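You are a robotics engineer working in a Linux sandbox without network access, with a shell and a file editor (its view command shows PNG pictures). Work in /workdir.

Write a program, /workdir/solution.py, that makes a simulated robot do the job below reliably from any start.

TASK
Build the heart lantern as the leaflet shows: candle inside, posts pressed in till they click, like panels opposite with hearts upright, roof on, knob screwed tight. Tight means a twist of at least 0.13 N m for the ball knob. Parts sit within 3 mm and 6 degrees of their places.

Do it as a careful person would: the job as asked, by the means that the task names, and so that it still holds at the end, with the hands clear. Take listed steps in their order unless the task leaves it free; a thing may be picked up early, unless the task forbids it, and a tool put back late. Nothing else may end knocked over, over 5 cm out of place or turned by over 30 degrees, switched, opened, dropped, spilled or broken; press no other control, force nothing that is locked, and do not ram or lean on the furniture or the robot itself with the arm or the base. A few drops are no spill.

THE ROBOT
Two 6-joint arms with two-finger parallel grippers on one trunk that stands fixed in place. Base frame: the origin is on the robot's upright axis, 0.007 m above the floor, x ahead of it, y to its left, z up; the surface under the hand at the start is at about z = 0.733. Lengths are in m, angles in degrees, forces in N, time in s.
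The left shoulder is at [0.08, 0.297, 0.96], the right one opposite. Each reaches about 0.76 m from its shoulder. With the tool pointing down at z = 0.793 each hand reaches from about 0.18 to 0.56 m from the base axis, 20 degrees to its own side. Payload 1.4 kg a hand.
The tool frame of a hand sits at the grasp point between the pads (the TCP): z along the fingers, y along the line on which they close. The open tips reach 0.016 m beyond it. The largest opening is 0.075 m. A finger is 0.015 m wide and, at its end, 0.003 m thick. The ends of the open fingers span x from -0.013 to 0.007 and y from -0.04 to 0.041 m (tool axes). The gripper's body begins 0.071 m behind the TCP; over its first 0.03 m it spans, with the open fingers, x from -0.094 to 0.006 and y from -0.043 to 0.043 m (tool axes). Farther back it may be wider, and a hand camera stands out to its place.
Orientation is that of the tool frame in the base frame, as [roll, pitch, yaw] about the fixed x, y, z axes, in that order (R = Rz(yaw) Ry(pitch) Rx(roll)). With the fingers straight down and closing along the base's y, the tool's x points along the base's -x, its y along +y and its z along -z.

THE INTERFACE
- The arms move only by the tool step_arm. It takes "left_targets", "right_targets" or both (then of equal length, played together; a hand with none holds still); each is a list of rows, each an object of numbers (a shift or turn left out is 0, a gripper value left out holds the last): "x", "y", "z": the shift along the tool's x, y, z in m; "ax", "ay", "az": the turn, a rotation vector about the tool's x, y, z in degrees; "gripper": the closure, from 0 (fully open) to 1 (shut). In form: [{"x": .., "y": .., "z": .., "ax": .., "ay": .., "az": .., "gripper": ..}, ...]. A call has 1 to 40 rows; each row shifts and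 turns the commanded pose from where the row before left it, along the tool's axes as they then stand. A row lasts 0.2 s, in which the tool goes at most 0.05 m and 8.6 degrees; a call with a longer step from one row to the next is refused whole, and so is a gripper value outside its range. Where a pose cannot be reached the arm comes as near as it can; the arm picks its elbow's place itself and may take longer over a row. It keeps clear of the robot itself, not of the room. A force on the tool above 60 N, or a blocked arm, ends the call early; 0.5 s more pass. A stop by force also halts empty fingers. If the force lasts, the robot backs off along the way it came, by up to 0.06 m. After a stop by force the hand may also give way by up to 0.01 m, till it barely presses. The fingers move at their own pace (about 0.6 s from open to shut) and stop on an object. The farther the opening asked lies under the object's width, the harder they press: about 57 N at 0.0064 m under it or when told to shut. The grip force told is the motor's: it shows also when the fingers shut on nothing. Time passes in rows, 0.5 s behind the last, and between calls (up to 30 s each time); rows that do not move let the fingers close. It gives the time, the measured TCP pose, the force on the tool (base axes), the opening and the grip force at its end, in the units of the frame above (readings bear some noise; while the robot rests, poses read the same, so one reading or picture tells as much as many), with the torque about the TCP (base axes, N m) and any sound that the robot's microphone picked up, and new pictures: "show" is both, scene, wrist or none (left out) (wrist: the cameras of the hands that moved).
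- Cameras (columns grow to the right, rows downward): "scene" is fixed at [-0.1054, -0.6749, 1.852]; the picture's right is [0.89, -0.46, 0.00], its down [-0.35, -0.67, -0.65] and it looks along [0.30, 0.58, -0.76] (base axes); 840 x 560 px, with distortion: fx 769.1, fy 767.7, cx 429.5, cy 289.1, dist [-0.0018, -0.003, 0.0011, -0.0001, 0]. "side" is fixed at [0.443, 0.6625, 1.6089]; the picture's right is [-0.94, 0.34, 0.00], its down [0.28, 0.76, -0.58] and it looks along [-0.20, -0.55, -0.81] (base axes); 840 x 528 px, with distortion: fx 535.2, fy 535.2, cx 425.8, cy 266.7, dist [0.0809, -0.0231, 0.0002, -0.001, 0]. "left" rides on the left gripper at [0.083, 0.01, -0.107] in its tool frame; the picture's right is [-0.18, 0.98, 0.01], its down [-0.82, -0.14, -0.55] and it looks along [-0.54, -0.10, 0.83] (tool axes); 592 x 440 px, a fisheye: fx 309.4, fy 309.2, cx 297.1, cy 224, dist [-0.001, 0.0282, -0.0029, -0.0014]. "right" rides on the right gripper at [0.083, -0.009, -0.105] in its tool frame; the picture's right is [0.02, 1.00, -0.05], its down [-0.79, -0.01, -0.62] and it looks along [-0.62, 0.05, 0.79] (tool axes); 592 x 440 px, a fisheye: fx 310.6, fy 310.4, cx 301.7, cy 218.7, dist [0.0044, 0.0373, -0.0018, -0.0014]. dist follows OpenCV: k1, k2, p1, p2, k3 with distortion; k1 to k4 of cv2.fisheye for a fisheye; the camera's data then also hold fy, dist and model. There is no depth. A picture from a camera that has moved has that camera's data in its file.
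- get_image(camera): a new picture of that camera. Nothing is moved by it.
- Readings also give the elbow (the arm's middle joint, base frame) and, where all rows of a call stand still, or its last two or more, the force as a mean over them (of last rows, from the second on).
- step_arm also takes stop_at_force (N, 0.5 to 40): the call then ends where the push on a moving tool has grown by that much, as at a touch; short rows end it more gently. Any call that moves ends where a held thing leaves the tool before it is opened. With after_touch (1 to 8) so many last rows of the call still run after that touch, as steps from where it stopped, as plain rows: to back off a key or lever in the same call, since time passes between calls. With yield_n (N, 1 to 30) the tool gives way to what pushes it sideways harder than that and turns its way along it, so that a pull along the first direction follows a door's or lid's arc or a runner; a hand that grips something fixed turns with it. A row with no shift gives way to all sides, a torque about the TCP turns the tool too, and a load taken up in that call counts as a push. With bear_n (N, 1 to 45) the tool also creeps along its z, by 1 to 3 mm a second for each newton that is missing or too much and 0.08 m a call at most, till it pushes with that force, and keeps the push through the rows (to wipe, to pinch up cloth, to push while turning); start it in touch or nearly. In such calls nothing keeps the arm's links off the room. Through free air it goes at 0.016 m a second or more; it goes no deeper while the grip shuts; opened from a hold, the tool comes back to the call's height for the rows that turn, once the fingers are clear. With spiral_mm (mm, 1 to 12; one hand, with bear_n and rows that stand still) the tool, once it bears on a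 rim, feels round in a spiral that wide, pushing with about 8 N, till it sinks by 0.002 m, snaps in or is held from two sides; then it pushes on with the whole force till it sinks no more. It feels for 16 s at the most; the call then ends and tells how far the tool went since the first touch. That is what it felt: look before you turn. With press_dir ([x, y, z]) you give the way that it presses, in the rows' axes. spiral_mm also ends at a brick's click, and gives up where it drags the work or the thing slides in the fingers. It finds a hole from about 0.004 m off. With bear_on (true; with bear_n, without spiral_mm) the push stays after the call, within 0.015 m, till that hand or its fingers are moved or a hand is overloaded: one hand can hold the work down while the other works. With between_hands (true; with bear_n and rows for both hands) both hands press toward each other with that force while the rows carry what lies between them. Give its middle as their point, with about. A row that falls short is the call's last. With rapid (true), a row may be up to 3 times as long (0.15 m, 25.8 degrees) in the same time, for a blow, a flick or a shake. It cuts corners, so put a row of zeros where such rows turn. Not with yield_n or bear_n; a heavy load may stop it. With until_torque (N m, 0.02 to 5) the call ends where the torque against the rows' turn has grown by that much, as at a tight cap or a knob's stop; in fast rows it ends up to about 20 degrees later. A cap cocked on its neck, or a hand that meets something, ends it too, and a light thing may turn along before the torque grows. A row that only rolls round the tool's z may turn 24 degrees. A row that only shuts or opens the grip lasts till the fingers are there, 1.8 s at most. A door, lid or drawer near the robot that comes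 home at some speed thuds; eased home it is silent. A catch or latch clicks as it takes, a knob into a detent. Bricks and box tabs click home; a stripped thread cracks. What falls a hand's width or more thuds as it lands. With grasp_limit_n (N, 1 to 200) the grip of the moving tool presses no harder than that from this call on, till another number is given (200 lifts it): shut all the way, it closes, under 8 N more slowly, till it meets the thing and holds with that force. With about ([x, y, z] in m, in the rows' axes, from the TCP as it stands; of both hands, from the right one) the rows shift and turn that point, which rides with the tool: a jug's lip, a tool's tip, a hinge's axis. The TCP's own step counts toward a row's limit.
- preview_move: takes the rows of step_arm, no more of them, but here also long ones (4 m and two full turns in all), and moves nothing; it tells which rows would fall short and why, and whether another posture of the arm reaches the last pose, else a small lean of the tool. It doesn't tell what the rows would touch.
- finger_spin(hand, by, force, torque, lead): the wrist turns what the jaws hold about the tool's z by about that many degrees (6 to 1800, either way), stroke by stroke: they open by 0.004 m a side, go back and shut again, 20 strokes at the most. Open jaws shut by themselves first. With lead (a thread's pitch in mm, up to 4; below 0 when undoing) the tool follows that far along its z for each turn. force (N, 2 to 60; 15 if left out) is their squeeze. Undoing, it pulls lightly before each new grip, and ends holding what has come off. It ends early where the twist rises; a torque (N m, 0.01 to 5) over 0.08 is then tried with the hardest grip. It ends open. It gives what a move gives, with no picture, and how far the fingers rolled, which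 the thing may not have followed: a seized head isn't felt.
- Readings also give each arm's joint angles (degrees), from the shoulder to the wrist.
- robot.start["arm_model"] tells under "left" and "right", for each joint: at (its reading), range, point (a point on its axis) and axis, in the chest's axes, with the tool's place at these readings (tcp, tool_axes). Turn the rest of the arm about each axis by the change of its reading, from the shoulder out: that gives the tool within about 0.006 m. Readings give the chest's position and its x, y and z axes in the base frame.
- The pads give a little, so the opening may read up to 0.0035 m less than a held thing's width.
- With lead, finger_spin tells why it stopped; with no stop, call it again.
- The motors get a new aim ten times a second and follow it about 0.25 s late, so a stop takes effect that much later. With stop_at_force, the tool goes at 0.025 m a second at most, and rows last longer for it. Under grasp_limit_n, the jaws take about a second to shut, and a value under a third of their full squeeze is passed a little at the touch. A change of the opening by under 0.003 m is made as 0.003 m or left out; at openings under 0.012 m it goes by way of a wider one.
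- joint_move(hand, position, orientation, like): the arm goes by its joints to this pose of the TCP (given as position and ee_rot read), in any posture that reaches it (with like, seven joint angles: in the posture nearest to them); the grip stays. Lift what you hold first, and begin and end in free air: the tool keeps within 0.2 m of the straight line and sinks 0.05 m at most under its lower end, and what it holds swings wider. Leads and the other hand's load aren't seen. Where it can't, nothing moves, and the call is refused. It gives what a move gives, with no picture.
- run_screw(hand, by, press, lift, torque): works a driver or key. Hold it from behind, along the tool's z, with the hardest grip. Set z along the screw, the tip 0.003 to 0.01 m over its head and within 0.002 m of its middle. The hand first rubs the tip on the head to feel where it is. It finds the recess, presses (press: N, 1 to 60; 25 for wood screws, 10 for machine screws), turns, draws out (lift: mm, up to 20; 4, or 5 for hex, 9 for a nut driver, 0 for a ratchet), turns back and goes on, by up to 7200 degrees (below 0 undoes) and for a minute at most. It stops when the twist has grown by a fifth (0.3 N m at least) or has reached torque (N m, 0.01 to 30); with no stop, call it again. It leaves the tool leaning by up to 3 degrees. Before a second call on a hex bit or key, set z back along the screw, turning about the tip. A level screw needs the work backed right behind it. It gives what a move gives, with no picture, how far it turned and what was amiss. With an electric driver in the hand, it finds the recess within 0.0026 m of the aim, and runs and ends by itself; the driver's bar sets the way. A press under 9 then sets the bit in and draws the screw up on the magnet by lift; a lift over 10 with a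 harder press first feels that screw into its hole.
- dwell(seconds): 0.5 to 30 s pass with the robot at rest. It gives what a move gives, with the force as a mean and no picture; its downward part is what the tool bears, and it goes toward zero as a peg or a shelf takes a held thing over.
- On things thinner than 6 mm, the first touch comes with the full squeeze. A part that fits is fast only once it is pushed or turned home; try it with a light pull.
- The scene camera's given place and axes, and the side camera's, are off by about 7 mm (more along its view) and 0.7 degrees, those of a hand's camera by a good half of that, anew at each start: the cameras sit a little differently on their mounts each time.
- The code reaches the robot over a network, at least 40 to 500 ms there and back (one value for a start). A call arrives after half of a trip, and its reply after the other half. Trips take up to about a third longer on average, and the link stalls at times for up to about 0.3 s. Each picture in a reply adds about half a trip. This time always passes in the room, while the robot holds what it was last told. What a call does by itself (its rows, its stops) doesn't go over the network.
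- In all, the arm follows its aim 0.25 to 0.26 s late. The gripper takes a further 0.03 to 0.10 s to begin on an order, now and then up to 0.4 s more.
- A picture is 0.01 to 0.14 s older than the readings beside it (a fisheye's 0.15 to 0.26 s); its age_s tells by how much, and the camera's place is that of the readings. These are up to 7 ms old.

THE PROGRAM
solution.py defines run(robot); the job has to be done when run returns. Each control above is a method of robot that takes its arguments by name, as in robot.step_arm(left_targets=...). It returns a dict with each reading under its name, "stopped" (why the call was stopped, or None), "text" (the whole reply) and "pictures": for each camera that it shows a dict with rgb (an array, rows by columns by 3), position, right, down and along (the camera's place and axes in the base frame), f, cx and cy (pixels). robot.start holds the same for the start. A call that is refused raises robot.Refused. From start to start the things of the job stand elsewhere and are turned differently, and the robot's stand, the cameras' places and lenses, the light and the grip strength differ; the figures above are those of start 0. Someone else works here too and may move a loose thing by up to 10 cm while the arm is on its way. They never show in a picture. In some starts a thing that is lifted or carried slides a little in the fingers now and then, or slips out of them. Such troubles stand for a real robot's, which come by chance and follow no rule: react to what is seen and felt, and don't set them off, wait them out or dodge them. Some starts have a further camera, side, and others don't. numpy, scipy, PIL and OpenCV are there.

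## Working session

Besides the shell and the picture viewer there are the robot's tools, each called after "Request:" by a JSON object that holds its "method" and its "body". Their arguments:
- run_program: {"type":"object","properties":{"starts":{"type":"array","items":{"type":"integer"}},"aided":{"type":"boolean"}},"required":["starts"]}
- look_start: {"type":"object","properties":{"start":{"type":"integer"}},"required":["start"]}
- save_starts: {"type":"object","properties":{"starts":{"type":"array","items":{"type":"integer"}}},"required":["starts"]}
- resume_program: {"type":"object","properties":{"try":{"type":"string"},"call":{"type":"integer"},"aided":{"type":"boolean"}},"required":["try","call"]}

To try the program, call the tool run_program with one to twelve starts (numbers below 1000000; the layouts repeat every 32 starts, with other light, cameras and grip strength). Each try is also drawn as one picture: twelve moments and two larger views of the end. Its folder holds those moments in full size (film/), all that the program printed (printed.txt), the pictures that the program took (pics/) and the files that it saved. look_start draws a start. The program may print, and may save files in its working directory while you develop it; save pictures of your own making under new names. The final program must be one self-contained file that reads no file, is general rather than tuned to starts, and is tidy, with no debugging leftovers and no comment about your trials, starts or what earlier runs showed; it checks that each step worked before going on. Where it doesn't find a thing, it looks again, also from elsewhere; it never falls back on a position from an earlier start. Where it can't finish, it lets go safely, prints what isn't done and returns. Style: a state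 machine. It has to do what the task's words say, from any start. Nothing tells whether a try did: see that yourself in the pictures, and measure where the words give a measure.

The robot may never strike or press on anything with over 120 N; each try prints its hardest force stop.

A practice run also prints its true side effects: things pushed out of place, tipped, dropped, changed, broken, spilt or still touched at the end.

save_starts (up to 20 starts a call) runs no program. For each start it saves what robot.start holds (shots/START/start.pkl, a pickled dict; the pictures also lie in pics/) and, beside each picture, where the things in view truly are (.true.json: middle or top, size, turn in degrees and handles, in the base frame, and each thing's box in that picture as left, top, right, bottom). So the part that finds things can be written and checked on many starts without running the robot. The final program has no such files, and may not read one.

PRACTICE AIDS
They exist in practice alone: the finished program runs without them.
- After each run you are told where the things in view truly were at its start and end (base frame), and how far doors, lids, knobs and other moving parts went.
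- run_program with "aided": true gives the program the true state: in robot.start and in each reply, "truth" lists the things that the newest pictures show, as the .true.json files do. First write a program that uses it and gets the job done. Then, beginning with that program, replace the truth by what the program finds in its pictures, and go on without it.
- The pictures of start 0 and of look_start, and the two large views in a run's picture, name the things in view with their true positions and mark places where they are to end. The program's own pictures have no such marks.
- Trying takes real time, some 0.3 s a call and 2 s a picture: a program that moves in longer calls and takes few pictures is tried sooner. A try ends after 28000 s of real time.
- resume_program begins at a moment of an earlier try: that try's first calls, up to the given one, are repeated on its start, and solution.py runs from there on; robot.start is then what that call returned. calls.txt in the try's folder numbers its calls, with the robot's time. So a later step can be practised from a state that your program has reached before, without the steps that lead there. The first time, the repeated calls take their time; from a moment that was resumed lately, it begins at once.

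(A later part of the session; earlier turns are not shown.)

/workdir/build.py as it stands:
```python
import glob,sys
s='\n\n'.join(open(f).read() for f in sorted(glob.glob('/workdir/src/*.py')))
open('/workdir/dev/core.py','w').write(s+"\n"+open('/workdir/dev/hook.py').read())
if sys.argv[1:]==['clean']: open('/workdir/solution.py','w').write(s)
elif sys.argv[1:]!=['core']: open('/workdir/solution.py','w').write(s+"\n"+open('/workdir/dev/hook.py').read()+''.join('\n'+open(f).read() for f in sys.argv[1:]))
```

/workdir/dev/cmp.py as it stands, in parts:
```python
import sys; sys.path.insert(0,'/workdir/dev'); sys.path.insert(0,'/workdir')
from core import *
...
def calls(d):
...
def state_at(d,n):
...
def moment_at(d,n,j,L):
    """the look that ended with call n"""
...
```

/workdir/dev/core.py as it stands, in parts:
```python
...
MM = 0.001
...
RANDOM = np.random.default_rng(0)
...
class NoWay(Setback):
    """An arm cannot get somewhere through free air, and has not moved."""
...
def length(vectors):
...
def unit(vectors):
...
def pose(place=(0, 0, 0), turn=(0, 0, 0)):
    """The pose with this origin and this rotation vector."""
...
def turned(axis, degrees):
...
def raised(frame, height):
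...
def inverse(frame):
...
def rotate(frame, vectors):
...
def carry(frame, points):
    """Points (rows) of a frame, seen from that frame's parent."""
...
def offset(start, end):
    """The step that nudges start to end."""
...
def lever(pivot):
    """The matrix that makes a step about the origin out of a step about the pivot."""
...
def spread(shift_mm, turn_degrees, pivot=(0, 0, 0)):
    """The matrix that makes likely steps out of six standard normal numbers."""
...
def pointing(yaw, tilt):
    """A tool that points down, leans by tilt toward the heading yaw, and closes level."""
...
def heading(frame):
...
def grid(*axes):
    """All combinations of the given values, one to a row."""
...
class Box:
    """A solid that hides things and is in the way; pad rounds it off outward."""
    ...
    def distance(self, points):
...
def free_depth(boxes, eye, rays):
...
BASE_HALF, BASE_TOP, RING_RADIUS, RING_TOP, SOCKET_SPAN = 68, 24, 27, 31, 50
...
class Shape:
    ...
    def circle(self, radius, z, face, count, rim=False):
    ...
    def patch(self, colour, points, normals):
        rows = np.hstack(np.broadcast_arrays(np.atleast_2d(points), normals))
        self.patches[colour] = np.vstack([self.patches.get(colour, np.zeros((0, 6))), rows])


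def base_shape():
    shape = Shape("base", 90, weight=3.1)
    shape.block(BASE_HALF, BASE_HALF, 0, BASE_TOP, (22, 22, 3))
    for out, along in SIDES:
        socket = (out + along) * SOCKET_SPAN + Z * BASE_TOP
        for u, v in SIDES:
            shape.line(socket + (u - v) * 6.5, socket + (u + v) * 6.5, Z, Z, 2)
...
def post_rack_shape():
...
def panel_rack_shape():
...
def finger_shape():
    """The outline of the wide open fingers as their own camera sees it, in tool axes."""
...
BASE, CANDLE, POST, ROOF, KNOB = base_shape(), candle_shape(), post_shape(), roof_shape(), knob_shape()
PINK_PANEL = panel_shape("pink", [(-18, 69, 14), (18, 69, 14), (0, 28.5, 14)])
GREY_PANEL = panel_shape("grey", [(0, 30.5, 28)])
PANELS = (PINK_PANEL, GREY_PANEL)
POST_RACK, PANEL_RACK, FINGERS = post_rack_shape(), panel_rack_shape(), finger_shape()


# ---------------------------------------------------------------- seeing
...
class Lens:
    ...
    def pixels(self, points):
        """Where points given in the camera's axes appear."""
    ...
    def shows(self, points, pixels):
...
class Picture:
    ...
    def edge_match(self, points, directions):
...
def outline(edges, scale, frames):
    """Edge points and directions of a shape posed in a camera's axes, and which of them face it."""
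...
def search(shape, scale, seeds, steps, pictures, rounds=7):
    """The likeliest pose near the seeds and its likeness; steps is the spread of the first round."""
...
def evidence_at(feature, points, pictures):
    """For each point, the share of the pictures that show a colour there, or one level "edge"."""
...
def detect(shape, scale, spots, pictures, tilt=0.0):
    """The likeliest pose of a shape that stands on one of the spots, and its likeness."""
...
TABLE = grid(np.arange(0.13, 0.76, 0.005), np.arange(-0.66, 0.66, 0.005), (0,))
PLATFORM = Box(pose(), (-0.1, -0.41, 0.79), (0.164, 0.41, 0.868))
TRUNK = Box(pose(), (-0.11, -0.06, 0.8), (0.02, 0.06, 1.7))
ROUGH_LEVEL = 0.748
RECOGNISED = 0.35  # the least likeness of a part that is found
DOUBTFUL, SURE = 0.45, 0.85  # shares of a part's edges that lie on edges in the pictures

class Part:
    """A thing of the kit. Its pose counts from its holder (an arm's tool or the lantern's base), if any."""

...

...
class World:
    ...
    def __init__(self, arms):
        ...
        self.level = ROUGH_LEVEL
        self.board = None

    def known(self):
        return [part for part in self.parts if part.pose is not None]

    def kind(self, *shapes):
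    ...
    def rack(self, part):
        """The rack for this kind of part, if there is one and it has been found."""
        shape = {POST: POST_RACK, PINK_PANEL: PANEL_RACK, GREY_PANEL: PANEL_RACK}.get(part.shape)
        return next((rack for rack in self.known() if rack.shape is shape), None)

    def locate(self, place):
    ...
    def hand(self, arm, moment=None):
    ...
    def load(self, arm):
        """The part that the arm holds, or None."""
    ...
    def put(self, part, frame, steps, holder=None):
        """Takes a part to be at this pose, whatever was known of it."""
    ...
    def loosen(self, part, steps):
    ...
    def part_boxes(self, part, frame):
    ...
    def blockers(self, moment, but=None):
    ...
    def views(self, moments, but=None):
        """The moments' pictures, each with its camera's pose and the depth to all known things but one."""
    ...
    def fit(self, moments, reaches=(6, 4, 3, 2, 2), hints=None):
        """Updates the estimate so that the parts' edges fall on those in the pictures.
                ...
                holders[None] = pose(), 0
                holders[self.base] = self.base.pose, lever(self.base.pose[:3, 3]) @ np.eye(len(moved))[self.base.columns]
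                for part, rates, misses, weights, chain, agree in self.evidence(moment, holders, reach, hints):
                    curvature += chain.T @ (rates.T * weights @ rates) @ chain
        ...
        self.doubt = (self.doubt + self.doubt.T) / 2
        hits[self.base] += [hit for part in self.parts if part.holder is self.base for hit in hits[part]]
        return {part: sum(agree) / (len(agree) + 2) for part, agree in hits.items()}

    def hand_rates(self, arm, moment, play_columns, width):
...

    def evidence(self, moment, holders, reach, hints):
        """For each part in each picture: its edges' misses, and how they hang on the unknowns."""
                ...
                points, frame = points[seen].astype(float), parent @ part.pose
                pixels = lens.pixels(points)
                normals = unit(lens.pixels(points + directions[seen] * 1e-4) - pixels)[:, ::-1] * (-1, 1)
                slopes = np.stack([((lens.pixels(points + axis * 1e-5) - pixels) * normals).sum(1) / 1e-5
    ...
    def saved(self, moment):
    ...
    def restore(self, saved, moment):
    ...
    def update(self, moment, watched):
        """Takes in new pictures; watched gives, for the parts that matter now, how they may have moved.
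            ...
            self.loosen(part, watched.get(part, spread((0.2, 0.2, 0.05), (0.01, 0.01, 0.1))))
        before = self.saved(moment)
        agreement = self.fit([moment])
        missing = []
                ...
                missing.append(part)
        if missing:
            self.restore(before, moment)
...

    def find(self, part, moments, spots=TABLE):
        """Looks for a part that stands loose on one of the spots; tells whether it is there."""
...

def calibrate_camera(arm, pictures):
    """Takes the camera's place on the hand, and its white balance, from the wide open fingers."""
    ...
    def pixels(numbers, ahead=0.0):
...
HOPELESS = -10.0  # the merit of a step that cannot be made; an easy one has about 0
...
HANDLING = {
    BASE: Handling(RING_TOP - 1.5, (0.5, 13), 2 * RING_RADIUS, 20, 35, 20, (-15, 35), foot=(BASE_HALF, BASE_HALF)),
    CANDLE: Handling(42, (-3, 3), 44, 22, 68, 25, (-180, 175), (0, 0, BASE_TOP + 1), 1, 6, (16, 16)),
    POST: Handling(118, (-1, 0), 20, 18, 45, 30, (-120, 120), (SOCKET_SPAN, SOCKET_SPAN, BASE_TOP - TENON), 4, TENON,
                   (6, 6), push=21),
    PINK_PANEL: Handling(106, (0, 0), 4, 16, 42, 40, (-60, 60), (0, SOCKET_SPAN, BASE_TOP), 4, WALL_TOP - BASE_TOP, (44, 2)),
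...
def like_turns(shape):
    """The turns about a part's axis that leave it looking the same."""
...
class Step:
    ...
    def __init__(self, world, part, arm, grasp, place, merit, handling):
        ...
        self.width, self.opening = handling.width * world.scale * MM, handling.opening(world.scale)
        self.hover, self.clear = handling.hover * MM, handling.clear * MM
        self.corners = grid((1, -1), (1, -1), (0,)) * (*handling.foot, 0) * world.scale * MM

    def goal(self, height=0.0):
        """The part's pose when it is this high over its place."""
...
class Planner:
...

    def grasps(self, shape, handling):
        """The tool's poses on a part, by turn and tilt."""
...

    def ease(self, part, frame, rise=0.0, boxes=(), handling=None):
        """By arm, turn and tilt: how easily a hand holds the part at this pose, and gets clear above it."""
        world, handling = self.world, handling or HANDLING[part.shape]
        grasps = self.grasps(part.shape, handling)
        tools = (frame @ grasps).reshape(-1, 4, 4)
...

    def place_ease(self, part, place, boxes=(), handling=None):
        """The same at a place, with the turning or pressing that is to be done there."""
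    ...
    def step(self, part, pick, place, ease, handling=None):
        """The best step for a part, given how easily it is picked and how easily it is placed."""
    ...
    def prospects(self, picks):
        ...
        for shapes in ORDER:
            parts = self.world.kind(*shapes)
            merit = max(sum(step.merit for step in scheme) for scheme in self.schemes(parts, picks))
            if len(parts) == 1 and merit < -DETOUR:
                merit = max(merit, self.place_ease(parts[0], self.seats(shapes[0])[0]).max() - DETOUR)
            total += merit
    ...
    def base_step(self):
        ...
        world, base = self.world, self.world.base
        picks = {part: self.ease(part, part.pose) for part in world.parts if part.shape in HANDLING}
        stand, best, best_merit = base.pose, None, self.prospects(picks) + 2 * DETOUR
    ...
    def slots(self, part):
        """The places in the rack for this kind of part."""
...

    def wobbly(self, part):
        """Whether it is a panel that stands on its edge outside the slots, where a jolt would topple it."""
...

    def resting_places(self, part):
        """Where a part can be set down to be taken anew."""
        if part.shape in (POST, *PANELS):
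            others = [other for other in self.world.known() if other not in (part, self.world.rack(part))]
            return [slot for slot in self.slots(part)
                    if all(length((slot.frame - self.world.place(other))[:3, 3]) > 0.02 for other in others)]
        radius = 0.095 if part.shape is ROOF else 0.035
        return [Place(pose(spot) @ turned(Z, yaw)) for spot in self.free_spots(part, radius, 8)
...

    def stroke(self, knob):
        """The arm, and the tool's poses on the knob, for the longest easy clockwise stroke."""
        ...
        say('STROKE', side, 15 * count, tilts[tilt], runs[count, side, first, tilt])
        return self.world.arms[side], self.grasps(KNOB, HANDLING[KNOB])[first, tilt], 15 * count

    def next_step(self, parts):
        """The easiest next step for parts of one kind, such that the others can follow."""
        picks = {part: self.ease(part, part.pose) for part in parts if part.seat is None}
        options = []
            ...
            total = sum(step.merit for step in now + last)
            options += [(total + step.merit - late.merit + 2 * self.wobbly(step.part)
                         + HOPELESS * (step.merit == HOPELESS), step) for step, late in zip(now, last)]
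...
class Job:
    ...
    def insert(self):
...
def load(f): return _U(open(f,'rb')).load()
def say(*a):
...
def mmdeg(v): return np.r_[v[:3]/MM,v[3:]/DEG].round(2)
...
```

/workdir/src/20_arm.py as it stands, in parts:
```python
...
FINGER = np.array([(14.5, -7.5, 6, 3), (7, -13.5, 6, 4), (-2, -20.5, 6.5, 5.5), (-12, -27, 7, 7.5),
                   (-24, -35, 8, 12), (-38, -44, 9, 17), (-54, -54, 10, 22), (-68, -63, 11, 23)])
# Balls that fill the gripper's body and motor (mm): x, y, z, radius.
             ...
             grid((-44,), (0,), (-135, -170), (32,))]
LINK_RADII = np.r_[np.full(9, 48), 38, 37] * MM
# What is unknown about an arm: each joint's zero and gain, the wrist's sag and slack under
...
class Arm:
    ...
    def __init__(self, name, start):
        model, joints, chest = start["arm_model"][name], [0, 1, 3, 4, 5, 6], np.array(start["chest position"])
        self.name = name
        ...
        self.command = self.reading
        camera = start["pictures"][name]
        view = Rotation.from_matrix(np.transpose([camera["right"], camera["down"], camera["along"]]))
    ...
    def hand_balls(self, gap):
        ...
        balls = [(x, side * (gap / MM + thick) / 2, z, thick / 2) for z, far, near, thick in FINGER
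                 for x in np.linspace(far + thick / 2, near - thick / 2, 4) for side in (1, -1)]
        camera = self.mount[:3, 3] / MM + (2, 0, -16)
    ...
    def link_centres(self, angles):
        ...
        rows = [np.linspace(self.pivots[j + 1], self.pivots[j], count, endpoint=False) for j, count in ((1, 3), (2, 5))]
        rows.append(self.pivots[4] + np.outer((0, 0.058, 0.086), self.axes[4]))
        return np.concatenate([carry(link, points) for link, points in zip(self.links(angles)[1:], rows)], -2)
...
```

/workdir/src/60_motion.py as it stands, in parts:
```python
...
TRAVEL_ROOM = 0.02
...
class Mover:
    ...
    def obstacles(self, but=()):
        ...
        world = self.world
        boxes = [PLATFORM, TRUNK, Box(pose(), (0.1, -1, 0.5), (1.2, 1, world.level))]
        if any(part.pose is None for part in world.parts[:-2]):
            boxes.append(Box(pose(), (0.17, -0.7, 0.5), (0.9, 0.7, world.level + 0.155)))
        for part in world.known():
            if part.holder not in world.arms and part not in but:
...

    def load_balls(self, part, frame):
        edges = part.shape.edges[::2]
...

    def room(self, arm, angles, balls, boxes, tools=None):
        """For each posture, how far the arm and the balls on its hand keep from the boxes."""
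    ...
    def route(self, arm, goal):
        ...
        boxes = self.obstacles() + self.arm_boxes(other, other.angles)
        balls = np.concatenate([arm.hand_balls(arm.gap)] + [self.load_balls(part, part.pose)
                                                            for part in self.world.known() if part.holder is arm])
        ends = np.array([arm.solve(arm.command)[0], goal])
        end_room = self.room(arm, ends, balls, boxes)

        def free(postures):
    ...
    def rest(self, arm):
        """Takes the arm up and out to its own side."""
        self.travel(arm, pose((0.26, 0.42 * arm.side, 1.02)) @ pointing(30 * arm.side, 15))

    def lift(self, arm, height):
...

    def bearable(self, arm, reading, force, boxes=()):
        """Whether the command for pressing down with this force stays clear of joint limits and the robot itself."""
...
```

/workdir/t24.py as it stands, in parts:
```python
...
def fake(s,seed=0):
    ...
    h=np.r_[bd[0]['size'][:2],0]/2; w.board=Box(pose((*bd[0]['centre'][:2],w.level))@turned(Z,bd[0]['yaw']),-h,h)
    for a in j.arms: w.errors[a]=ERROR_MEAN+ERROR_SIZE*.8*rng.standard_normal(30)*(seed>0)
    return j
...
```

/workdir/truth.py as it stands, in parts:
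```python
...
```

View /workdir/v/a.jpg

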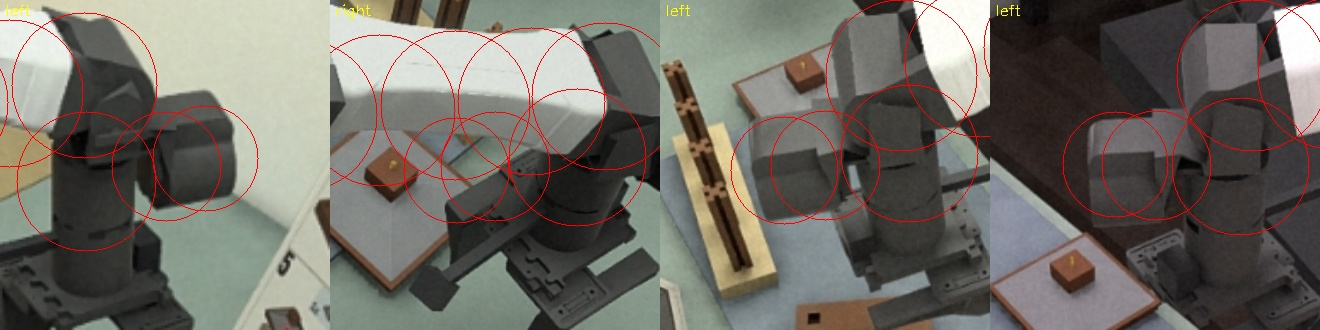

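```bash
cd /workdir && export OMP_NUM_THREADS=1 OPENBLAS_NUM_THREADS=1 && cat > /tmp/e.py <<'EOF'
from ed import *
sub('np.full(9, 48), 38, 37]','np.full(9, 48), 39, 39]')
sub('np.outer((0, 0.058, 0.086), self.axes[4])','np.outer((0, 0.058, 0.082), self.axes[4] * self.side)')
EOF
PYTHONPATH=dev python3 /tmp/e.py; python3 build.py core; cat > /tmp/o.py <<'EOF'
import sys; sys.path.insert(0,'/workdir/dev')
from cmp import *
class R: pass
ims=[]
for s in range(32):
    r=R(); r.start=start(s); j=Job(r)
    for cn in ('scene','side'):
        c=r.start['pictures'].get(cn)
        if c is None: continue
        Rm=np.array([c['right'],c['down'],c['along']])
        for a in j.arms:
            B=a.hand_balls(a.gap)
            P=(carry(j.world.hand(a),B[:,:3])-c['position'])@Rm.T; uv=P[:,:2]/P[:,2:]*c['f']+(c['cx'],c['cy']); rad=B[:,3]/P[:,2]*c['f']
            u,v=uv[56:64].mean(0).astype(int); H,W=c['rgb'].shape[:2]; m=int(.11/P[60,2]*c['f'])
            if not(m<u<W-m and m<v<H-m): continue
            z=440/(2*m); im=cv2.resize(c['rgb'][v-m:v+m,u-m:u+m,::-1],(440,440),interpolation=cv2.INTER_CUBIC); im=(255*(im/255)**.7).astype(np.uint8)
            for p,q in list(zip(uv,rad))[:64]: cv2.circle(im,tuple(((p-(u-m,v-m))*z).astype(int)),int(q*z),(0,0,255),1)
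            cv2.putText(im,f'{a.name} {s}',(5,15),0,.5,(0,255,255)); ims.append((m,im))
ims.sort(key=lambda x:-x[0]); print(len(ims)); cv2.imwrite('v/a.jpg',np.hstack([i for m,i in ims[:9:3]]))
EOF
python3 /tmp/o.py
```

```text
84
```

View /workdir/v/a.jpg

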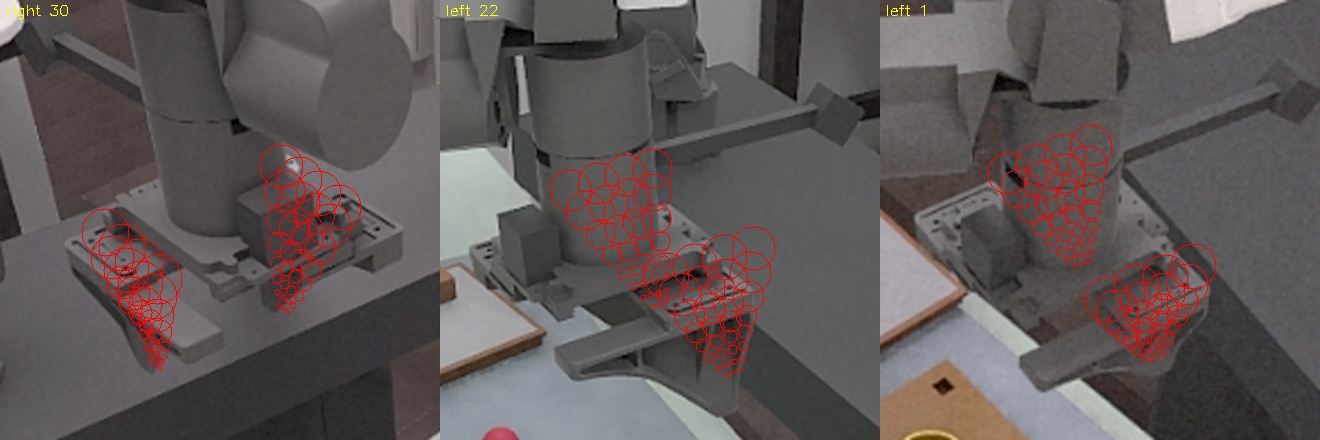

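```bash
cd /workdir && export OMP_NUM_THREADS=1 OPENBLAS_NUM_THREADS=1 && cat > /tmp/o.py <<'EOF'
import sys; sys.path.insert(0,'/workdir/dev')
from cmp import *
C=[]
for d in ('runs/025_start2','runs/028_start3','runs/028_start0'):
    L=calls(d); j=state_at(d,10000); w=j.world
    for n in range(60,len(L)):
        if L[n][0]=='get_image' and L[n-1][0]=='get_image':
            for a in j.arms: a.read(L[n-2][2])
            for k,a in enumerate(j.arms):
                o=j.arms[1-k]; T=inverse(w.hand(a)@a.mount)@w.hand(o); p=carry(T,np.array([[-.05,0,-.05]]))
                if a.lens.shows(p,a.lens.pixels(p)).all() and 60<a.lens.pixels(p)[0,1]<280:
                    e=unit(inverse(T)[:3,3]-(-.05,0,-.05)); C.append((d,n,k,length(p[0]),e,o.gap))
print(len(C)); ims=[]
for key in (lambda c:abs(c[4][1])-c[3]*2,lambda c:-c[4][0]-c[3]*2,lambda c:-c[4][0]*.7+abs(c[4][1])*.7-c[3]*2):
    d,n,k,r,e,gap=max(C,key=key); print(d,n,k,r,e,gap)
    L=calls(d); j=state_at(d,n+8); w=j.world; m=moment_at(d,n,j,L); a=j.arms[k]; o=j.arms[1-k]
    T=inverse(w.hand(a)@a.mount)@w.hand(o); px=lambda P:a.lens.pixels(carry(T,np.array(P,float)*MM))
    u,v=px([(-45,0,-55)])[0]; h=.085/r*310; z=450/(2*h)
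    im=cv2.warpAffine(m.pictures[k].rgb[:,:,::-1],np.array([[z,0,-(u-h)*z],[0,z,-(v-h)*z]]),(450,450),flags=cv2.INTER_CUBIC); im=(255*(im/255)**.7).astype(np.uint8)
    sd=np.sign(e[1]); g=gap/MM/2
    for y,col in ((g,(0,0,255)),(g+20,(0,255,0))):
        for p in px(grid(range(-100,1,20),(y*sd,),(-70,-50,-30,0))): cv2.circle(im,tuple(((p-(u-h,v-h))*z).astype(int)),2,col,-1)
    ims.append(im)
cv2.imwrite('v/a.jpg',np.hstack(ims))
EOF
python3 /tmp/o.py
```

```text
128
runs/028_start3 360 1 0.20782416657976324 [-0.11 -0.99 -0.08] 0.0202
runs/028_start0 165 0 0.22827929428005284 [-0.73 -0.6   0.32] 0.075
runs/028_start0 165 0 0.22827929428005284 [-0.73 -0.6   0.32] 0.075
```

View /workdir/v/a.jpg

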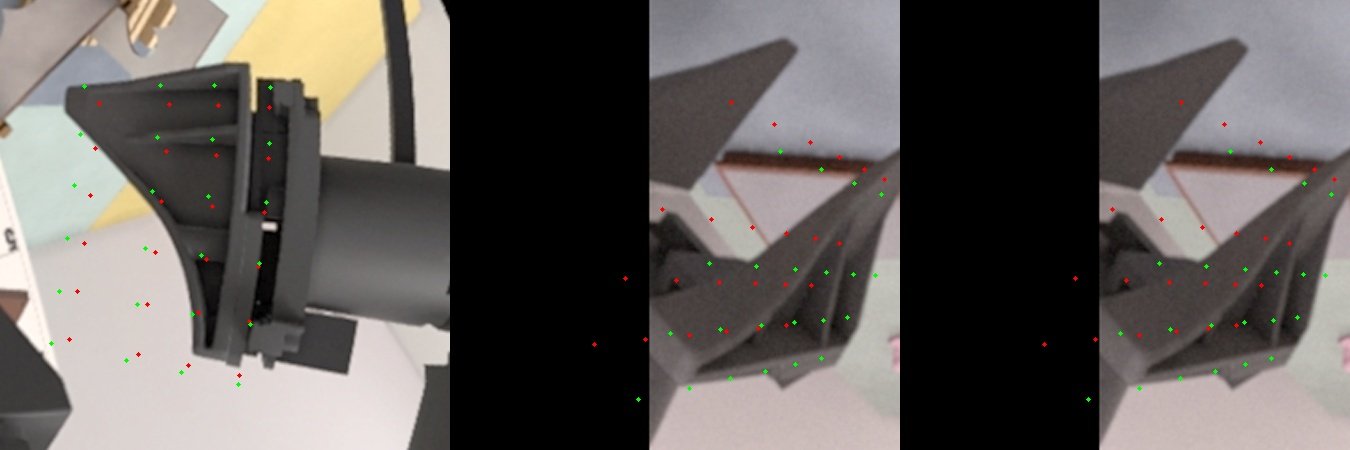

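```bash
cd /workdir && export OMP_NUM_THREADS=1 OPENBLAS_NUM_THREADS=1 && cp -r src /workdir/v/src_ctx4 && cat > /tmp/e.py <<'EOF'
from ed import *
sub("(-38, -44, 9, 17), (-54, -54, 10, 22), (-68, -63, 11, 23)])","(-37, -47, 9, 17), (-49, -62, 10, 21), (-62, -95, 11, 23)])")
sub("near - thick / 2, 4) for side","near - thick / 2, 4 + (z < -60)) for side")
# ---- shapes
sub('''        self.patches[colour] = np.vstack([self.patches.get(colour, np.zeros((0, 6))), rows])
''','''        self.patches[colour] = np.vstack([self.patches.get(colour, np.zeros((0, 6))), rows])

    def include(self, other, frame):
        ways = rotate(frame, other.edges[:, 3:12].reshape(-1, 3)).reshape(-1, 9)
        self.edges = np.r_[self.edges, np.c_[carry(frame, other.edges[:, :3]), ways, other.edges[:, 12:]]]
        for colour, rows in other.patches.items():
            self.patch(colour, carry(frame, rows[:, :3]), rotate(frame, rows[:, 3:]))
        self.period = 360
''')
sub('''POST_RACK, PANEL_RACK, FINGERS = post_rack_shape(), panel_rack_shape(), finger_shape()''',
'''POST_RACK, PANEL_RACK, FINGERS = post_rack_shape(), panel_rack_shape(), finger_shape()
RACKS = {POST: POST_RACK, PINK_PANEL: PANEL_RACK, GREY_PANEL: PANEL_RACK}
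CARRIERS = (BASE, POST_RACK, PANEL_RACK)''')
# ---- world
sub("(an arm's tool or the lantern's base), if any","(an arm's tool, the base or a rack), if any")
sub('''        self.board = None

''','''        self.board = None
        self.fences = []
        self.surveyed = False

''')
sub('''        shape = {POST: POST_RACK, PINK_PANEL: PANEL_RACK, GREY_PANEL: PANEL_RACK}.get(part.shape)
        return next((rack for rack in self.known() if rack.shape is shape), None)
''','''        return next((rack for rack in self.known() if rack.shape is RACKS.get(part.shape)), None)

    def assembly(self, carrier):
        """The shape of a part together with all that stand on it."""
        shape = copy.deepcopy(carrier.shape)
        for part in self.known():
            if part.holder is carrier:
                shape.include(part.shape, part.pose / (1, 1, 1, self.scale * MM))
        return shape

    def ceiling(self):
        """How high a thing may reach over the board, wherever it stands."""
        return 0.25 if self.kind(ROOF)[0].holder is self.base else LOW_CEILING
''')
sub("ROUGH_LEVEL = 0.748\n","ROUGH_LEVEL = 0.748\nLOW_CEILING = 0.155\n")
sub('''                holders[self.base] = self.base.pose, lever(self.base.pose[:3, 3]) @ np.eye(len(moved))[self.base.columns]
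''','''                holders.update({part: (part.pose, lever(part.pose[:3, 3]) @ np.eye(len(moved))[part.columns])
                                for part in self.known() if part.shape in CARRIERS})
''')
sub('''        hits[self.base] += [hit for part in self.parts if part.holder is self.base for hit in hits[part]]
        return {part: sum(agree) / (len(agree) + 2) for part, agree in hits.items()}
''','''        for part in self.parts:
            if part.holder in hits:
                hits[part.holder] += hits[part]
        self.hits = hits
        return {part: (sum(agree) + 1) / (len(agree) + 2) for part, agree in hits.items()}
''')
span('    def evidence(self, moment','                pixels = lens.pixels(points)\n','''    def visible(self, moment, picture):
        """For each part in sight: which of its edges show, and their points and directions in the camera's axes."""
        camera, lens, parts = self.hand(picture.arm, moment) @ picture.arm.mount, picture.lens, self.known()
        outlines = [outline(part.shape.edges, self.scale, inverse(camera) @ self.place(part, moment)) for part in parts]
        points = np.concatenate([points for points, _, _ in outlines])
        free = free_depth(self.blockers(moment), camera[:3, 3], rotate(camera, unit(points))) > length(points) - 2 * MM
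        free = np.split(free & lens.shows(points, lens.pixels(points)), np.cumsum([len(part.shape.edges) for part in parts]))
        for part, (points, directions, facing), seen in zip(parts, outlines, free):
            seen = seen & facing
            if seen.sum() >= 6:
                yield part, seen, points[seen].astype(float), directions[seen]

    def align(self, moment):
        """Tries each arm's joints a little off their readings, till its picture roughly fits the things on the table."""
        for picture in moment.pictures:
            arm, plays = picture.arm, moment.play[picture.arm][None]
            camera = self.hand(arm, moment) @ arm.mount
            edges = np.vstack([np.zeros((0, 6))] + [np.c_[carry(camera, points), rotate(camera, directions)]
                                                    for part, _, points, directions in self.visible(moment, picture)
                                                    if part.holder not in self.arms])
            if len(edges) < 40:
                continue
            edges = np.float32(edges[::len(edges) // 200 + 1])
            for count in range(5):
                plays = np.r_[plays, np.resize(plays, (150, 6)) + RANDOM.standard_normal((150, 6)) * 0.35 * 0.65 ** count]
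                inward = np.float32(inverse(arm.true_pose(moment.angles[arm], self.errors[arm], plays) @ arm.mount))
                match, seen = picture.edge_match(carry(inward, edges[:, :3]), rotate(inward, edges[:, 3:]))
                scores = (match * seen).sum(1) / (seen.sum(1) + 1) - 0.1 * length(plays)
                plays = plays[np.argsort(-scores)[:8]]
            if scores.max() > 0.4:
                moment.play[arm] = plays[0]
            picture.aligned = scores.max(), length(plays[0])

    def evidence(self, moment, holders, reach, hints):
        """For each part in each picture: its edges' misses, and how they hang on the unknowns."""
        for picture in moment.pictures:
            tool, camera_rates = holders[picture.arm]
            camera, lens = tool @ picture.arm.mount, picture.lens
            for part, seen, points, directions in self.visible(moment, picture):
                parent, parent_rates = holders[part.holder]
                frame = parent @ part.pose
''')
sub("points + directions[seen] * 1e-4","points + directions * 1e-4")
span('        before = self.saved(moment)\n        agreement','        if missing:','''        self.align(moment)
        before = self.saved(moment)
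        agreement = self.fit([moment])
        missing = []
        for part, steps in watched.items():
            part.score = agreement[part], 0
            present = agreement[part] > SURE
            for width in (4, 12):
                if present:
                    break
                frame, fitted = self.place(part, moment), self.saved(moment)
                parent = frame @ inverse(part.pose)
                other, score = search(self.assembly(part), self.scale, frame[None],
                                      width * np.kron(np.eye(2), parent[:3, :3]) @ steps,
                                      self.views([moment], but=part), rounds=6 + width // 3)
                self.restore(before, moment)
                part.pose = inverse(parent) @ other
                self.loosen(part, width / 2 * steps)
                jumped = self.saved(moment)
                second = self.fit([moment], (4, 3, 2, 2))
                part.score = agreement[part], second[part], score, width
                if second[part] > agreement[part] + 0.05:
                    before, agreement = jumped, second
                else:
                    self.restore(fitted, moment)
                present = agreement[part] > DOUBTFUL and (part.shape in CARRIERS or score > RECOGNISED - 0.1)
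            if not present:
                missing.append(part)
''')
span('    def find(self, part','def calibrate_camera','''    def find_base(self, moments):
        """Finds the base anew, with all that is built on it."""
        base, shape = self.base, self.assembly(self.base)
        pictures = self.views(moments, but=base)
        found = [detect(shape, self.scale, TABLE + Z * self.level, pictures)]
        if base.pose is not None:
            frame, score = search(shape, self.scale, base.pose[None], spread((8, 8, 1), (0, 0, 4)), pictures, rounds=9)
            found.append((frame, score + 0.02))
        frame, score = max(found, key=lambda pair: pair[1])
        say('BASE', [round(s, 2) for f, s in found], base.pose is not None and mmdeg(offset(base.pose, frame)))
        self.put(base, frame, spread(3, (0.1, 0.1, 2)))

    def find(self, part, moments, spots=TABLE):
        """Looks for a part that stands loose on one of the spots; tells whether it is there."""
        spots = spots + Z * (self.level + 8 * MM * (part.shape in RACKS))
        for other in self.known():
            if {part.shape, other.shape}.isdisjoint(RACKS.values()):
                box = self.part_boxes(other, self.place(other))[0]
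                spots = spots[box.distance(spots + Z * 10 * MM) > 8 * MM]
        frame, score = detect(part.shape, self.scale, spots, self.views(moments))
        part.score = score
        if score > RECOGNISED:
            tilt = {ROOF: 3, PINK_PANEL: 1, GREY_PANEL: 1}.get(part.shape, 0.15)
            self.put(part, frame, spread(4, (tilt, tilt, 4)))
        return part.pose is not None

    def find_board(self, moments):
        """The board that the kit lies on, as a flat box whose x points away from the robot."""
        blue = evidence_at("board", TABLE + Z * self.level, self.views(moments)) > 0.5
        mask = np.uint8(blue | (length(TABLE - self.place(self.base)[:3, 3] * (1, 1, 0)) < BASE_HALF * MM))
        mask = cv2.morphologyEx(mask.reshape(len(np.unique(TABLE[:, 0])), -1), cv2.MORPH_OPEN, np.ones((4, 4)))
        middle, size, angle = cv2.minAreaRect(np.float32(TABLE[mask.ravel() > 0, :2]))
        quarters = round(angle / 90)
        half = np.r_[np.roll(size, quarters), 0] / 2
        self.board = Box(pose((*middle, self.level)) @ turned(Z, angle - 90 * quarters), -half, half)

    def find_loose(self, moments):
        """Finds the board and every part whose place is not known."""
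        self.find_board(moments)
        near = TABLE[self.board.distance(TABLE + Z * self.level) < 0.04]
        for part in self.parts:
            if part.pose is None and not self.find(part, moments, near):
                self.find(part, moments)
        self.fit(moments, (6, 5, 4, 3, 2, 2))
        loose = [part for part in self.known() if part.holder is None]
        far = max([self.board.half[0]] + [(self.board.inward @ part.pose)[0, 3] for part in loose]) + 0.06
        self.fences = [Box(self.board.frame @ pose(X * far) @ turned(Y, 36), (0, -0.6, 0), (0.3, 0.6, 0.33))]
        for part in loose:
            self.settle(part, part.pose)
        self.surveyed = True

    def settle(self, part, frame):
        """Takes a part to stand at this pose: on the table, or in its rack and then moving with that."""
        rack, tilt = self.rack(part), 0.5 if part.shape in (ROOF, *PANELS) else 0.15
        if rack and self.part_boxes(rack, rack.pose)[0].distance(frame[None, :3, 3]) < 4 * MM:
            self.put(part, inverse(rack.pose) @ frame, spread(1, (tilt, tilt, 2)), rack)
        elif part.holder:
            self.put(part, frame, spread(1, (tilt, tilt, 1)))
        if part is self.base:
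            self.level = frame[2, 3]


''')
# ---- motion
sub('''        boxes = [PLATFORM, TRUNK, Box(pose(), (0.1, -1, 0.5), (1.2, 1, world.level))]
        if any(part.pose is None for part in world.parts[:-2]):
            boxes.append(Box(pose(), (0.17, -0.7, 0.5), (0.9, 0.7, world.level + 0.155)))
''','''        boxes = [PLATFORM, TRUNK, Box(pose(), (0.1, -1, 0.5), (1.2, 1, world.level)), *world.fences]
        if not world.surveyed:
            boxes.append(Box(pose(), (0.17, -0.7, 0.5), (0.9, 0.7, world.level + world.ceiling())))
''')
span('    def load_balls(self','    def room(self','''    def bulk(self, arm):
        """Balls that fill the hand and what it holds."""
        balls, part, size = arm.hand_balls(arm.gap), self.world.load(arm), self.world.scale * MM
        if part:
            edges = part.shape.edges[::2]
            balls = np.r_[balls, np.c_[carry(part.pose, edges[:, :3] * size), edges[:, 12] * size]]
        return balls

''')
sub('''        balls = np.concatenate([arm.hand_balls(arm.gap)] + [self.load_balls(part, part.pose)
                                                            for part in self.world.known() if part.holder is arm])
        ends = np.array([arm.solve(arm.command)[0], goal])
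        end_room = self.room(arm, ends, balls, boxes)
''','''        balls, ends = self.bulk(arm), np.array([arm.solve(arm.command)[0], goal])
        end_room = self.room(arm, ends, balls, boxes)
        if self.room(arm, ends[1:], balls, self.obstacles()) < -3 * MM:
            raise NoWay(f"the {arm.name} arm has no room where it is to go")
''')
sub('''        self.travel(arm, pose((0.26, 0.42 * arm.side, 1.02)) @ pointing(30 * arm.side, 15))
''','''        lift = 0.06 if self.world.load(arm) else 0
        self.travel(arm, pose((0.26, 0.42 * arm.side, 1.02 + lift)) @ pointing(30 * arm.side, 15))
''')
sub('''    def bearable(self''','''    def rise(self, arm):
        """Moves the tool straight up till it has room all round, or as far as the arm goes."""
        heights, part = np.arange(0, 0.3, 0.01), self.world.load(arm)
        angles, margins = arm.solve(raised(arm.reading, heights))
        done = (self.room(arm, angles, self.bulk(arm), self.obstacles()) >= TRAVEL_ROOM) | (margins < min(margins[0], 1))
        height = heights[done.argmax() if done.any() else -1]
        if height and part:
            self.slide(part, raised(self.world.place(part), height))
        elif height:
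            self.lift(arm, height)

    def bearable(self''')
# ---- plan
sub('''        self.hover, self.clear = handling.hover * MM, handling.clear * MM
''','''        self.hover, self.clear = handling.hover * MM, (handling.clear + handling.depth * (part.holder is world.base)) * MM
''')
sub('''    def goal(self, height=0.0):''','''    def source(self, height=0.0):
        """The tool's pose this high over its grasp. A post is turned square to its socket, where it would jam askew."""
        part = self.part
        skew = (heading(part.pose) + 45) % 90 - 45 if part.shape is POST and part.holder else 0
        return raised(self.world.place(part) @ turned(Z, -skew) @ self.grasp, height)

    def goal(self, height=0.0):''')
span('    def grasps(self, shape','    def ease(self','''    def grasps(self, part, handling):
        """The tool's poses on a part, by turn and tilt. A part that is held keeps its grasp."""
        x, z = handling.pad
        grasps = pose(Z * handling.grip * self.world.scale * MM) @ pointing(0, handling.tilts) @ pose((-x * MM, 0, -z * MM))
        if part.holder in self.world.arms:
            grasps[:] = inverse(part.pose)
        return like_turns(part.shape)[:, None] @ grasps

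''')
sub("self.grasps(part.shape, handling)","self.grasps(part, handling)",3)
sub("self.grasps(KNOB, HANDLING[KNOB])","self.grasps(knob, HANDLING[KNOB])")
sub('''    def place_ease(self''','''    def pick_ease(self, part, boxes=()):
        """The same where the part is now."""
        world, handling = self.world, HANDLING[part.shape]
        if part.holder not in world.arms:
            return self.ease(part, world.place(part), handling.depth * MM * (part.holder is world.base), boxes)
        eases = np.full((2, *self.grasps(part, handling).shape[:2]), HOPELESS)
        eases[world.arms.index(part.holder), 0] = 0
        return eases

    def place_ease(self''')
sub('''            parts = self.world.kind(*shapes)
            merit = max(sum''','''            parts = self.world.kind(*shapes)
            if parts[0] not in picks:
                continue
            merit = max(sum''')
sub("{part: self.ease(part, part.pose) for part in world.parts if part.shape in HANDLING}","{part: self.pick_ease(part) for part in world.known() if part.shape in HANDLING}")
span('    def wobbly(self','    def resting_places','''    def urgency(self, part):
        """First comes a part that is held, then one astray on the base, then a panel that a jolt would topple."""
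        if part.holder in (*self.world.arms, self.world.base):
            return 100 if part.holder is self.world.base else 200
        frame = self.world.place(part)
        return 2 * (part.shape in PANELS and all(length((slot.frame - frame)[:3, 3]) > 0.015 for slot in self.slots(part)))

''')
sub("{part: self.ease(part, part.pose) for part in parts if part.seat is None}","{part: self.pick_ease(part) for part in parts if part.seat is None}")
sub("2 * self.wobbly(step.part)","self.urgency(step.part)")
sub("if part.shape in (POST, *PANELS):\n            others","if part.shape in RACKS:\n            others")
sub('''    def stroke(self, knob):''','''    def parking_step(self, part):
        """A step that sets a held part down out of the way, or None."""
        steps = [self.step(part, self.pick_ease(part), place, self.place_ease(part, place))
                 for place in self.resting_places(part)]
        return max((step for step in steps if step.merit > HOPELESS), key=lambda step: step.merit, default=None)

    def stroke(self, knob):''')
sub("radius = 0.095 if part.shape is ROOF else 0.035","radius = 0.095 if part.shape in (BASE, ROOF) else 0.035")
EOF
PYTHONPATH=dev python3 /tmp/e.py; python3 build.py core; sed -i 's/    for a in j.arms: w.errors/    w.surveyed=True\n    for a in j.arms: w.errors/' t24.py; (timeout 550 python3 t24.py "range(0,16)" 1 > /tmp/a.txt 2>&1 & timeout 550 python3 t24.py "range(16,32)" 1 > /tmp/b.txt 2>&1; wait); cat /tmp/a.txt /tmp/b.txt
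```

```text
0 -21.8 -1.9 1s MOVE[0.4  0.19]>[0.4  0.17]-0.0 caL15 poR45 poR20 poL40 poL25 paL20 paL25 paL20 paL25 roL35 FAIL-knob 2s
1 incomplete
2 -0.8 1.6 0s caL15 poR15 poR20 poR15 poR15 paL45 paL35 paL25 paL20 roR15 knR25 1s
3 -3.2 -0.8 0s caR15 poR15 poR15 poR15 poR15 paR40(-1.4) paL45 paR30 paR45 roR15 knR25 1s
4 incomplete
5 -2.0 0.4 0s caL15 poR40 poR25 poR20 poL45 paL20 paL20 paL35 paL15 roL40 RELAY-knL-5 knL20 1s
6 -0.7 1.7 0s caL15 poR20 poR15 poR25 poR35 paL15 paL30 paL15 paL15 roR30 knR45 1s
7 -11.1 -1.1 0s MOVE[0.34 0.13]>[0.36 0.13]-0.0 caL-5 poL25 poR30 poR30 poR20 paL35 paL20 paL15 paL20 roL35 knL20 1s
8 -1.0 1.4 0s caL-5 poR35 poR15 poR35 poL35 paL35 paL20 paL30 paL20 roR40 knL25 1s
9 incomplete
10 incomplete
11 -10.1 -0.1 0s MOVE[ 0.28 -0.05]>[ 0.29 -0.02]-0.0 caL15 poR15 poR15 poR15 poR15 paL15 paL20 paL20 paL30 roR15 knR15 1s
12 incomplete
13 -0.7 1.7 0s caL15 poR25 poR20 poR25 poR25 paL15 paL40 paL15 paL25 roR15 knL15 1s
14 -4.5 -2.1 3s caL20 poR15 poR30 poR20 poR15 paL40(-1.8) paL50 paR60(-1.6) paL35 roR15 knR25 3s
15 -0.5 1.9 0s caL25 poR25 poR25 poR30 poR30 paL35 paL15 paL25 paL15 roR20 knL15 1s
16 incomplete
17 -11.6 -0.8 1s MOVE[ 0.51 -0.05]>[0.43 0.  ]-0.0 caL15 poR20 poR15 poR15 poR35 paL20 paL45 paL40 paL25 roR20 knR40 1s
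18 -1.5 0.9 0s caL40 poR15 poR15 poR15 poR15 paR20 paR30 paL40 paR15 roR15 knR15 1s
19 incomplete
20 -1.3 1.1 0s caL0 poR20 poR35 poR15 poR30 paL15 paL30 paL20 RELAY-paL15 paL40(-1.1) roR30 knL30 1s
21 -1.9 0.5 0s caL15 poR40 poL55 poR25 poR45 paL25 paL40 paL20 paL50 roL30 knL40 1s
22 -1.2 1.2 0s caL15 poR15 poR15 poR30 poR20 paL20 paL20 paL15 paL15 roR25 knL15 1s
23 -12.5 -1.1 0s MOVE[ 0.48 -0.08]>[ 0.33 -0.04]-0.0 caL20 poR15 poR15 poR15 poR15 paL25 paL35 paL30 paL45 roR15 knR35 1s
24 -2.7 -0.3 0s caL15 poR45 poL45 poR40 poR25 paL15 paL25 paL15 paL35(-0.7) roL15 RELAY-knR40 knL15 1s
25 incomplete
26 -1.2 1.2 0s caL15 poR35 poR45 poR35 poR50(-1.9) paL10 paL15 paL20 paL20 roL30 knL20 1s
27 -0.5 1.9 0s caL0 poR25 poR45 poR15 poR25 paL20 paL15 paL15 paL20 roR30 knL15 1s
28 -1.8 0.6 0s caR25 poR15 poR15 poR20 poR20 paL50 paL55(-0.9) paR50 paR25 roR15 knR40 1s
29 -1.1 1.3 0s caR30 poR15 poR15 poR15 poR15 paL40 paR45 paL50 paL35 roR15 knR45 1s
30 -1.6 0.8 0s caL25 poR30 poR25 poR25 poR30 paL40 paR45 paL45 paR50 roR25 knR40 1s
31 -2.0 0.4 0s caL35 poR15 poR15 poR15 poR15 paR45 paR55(-0.9) paR40 paR60(-1.8) roR15 knR30 1s
```

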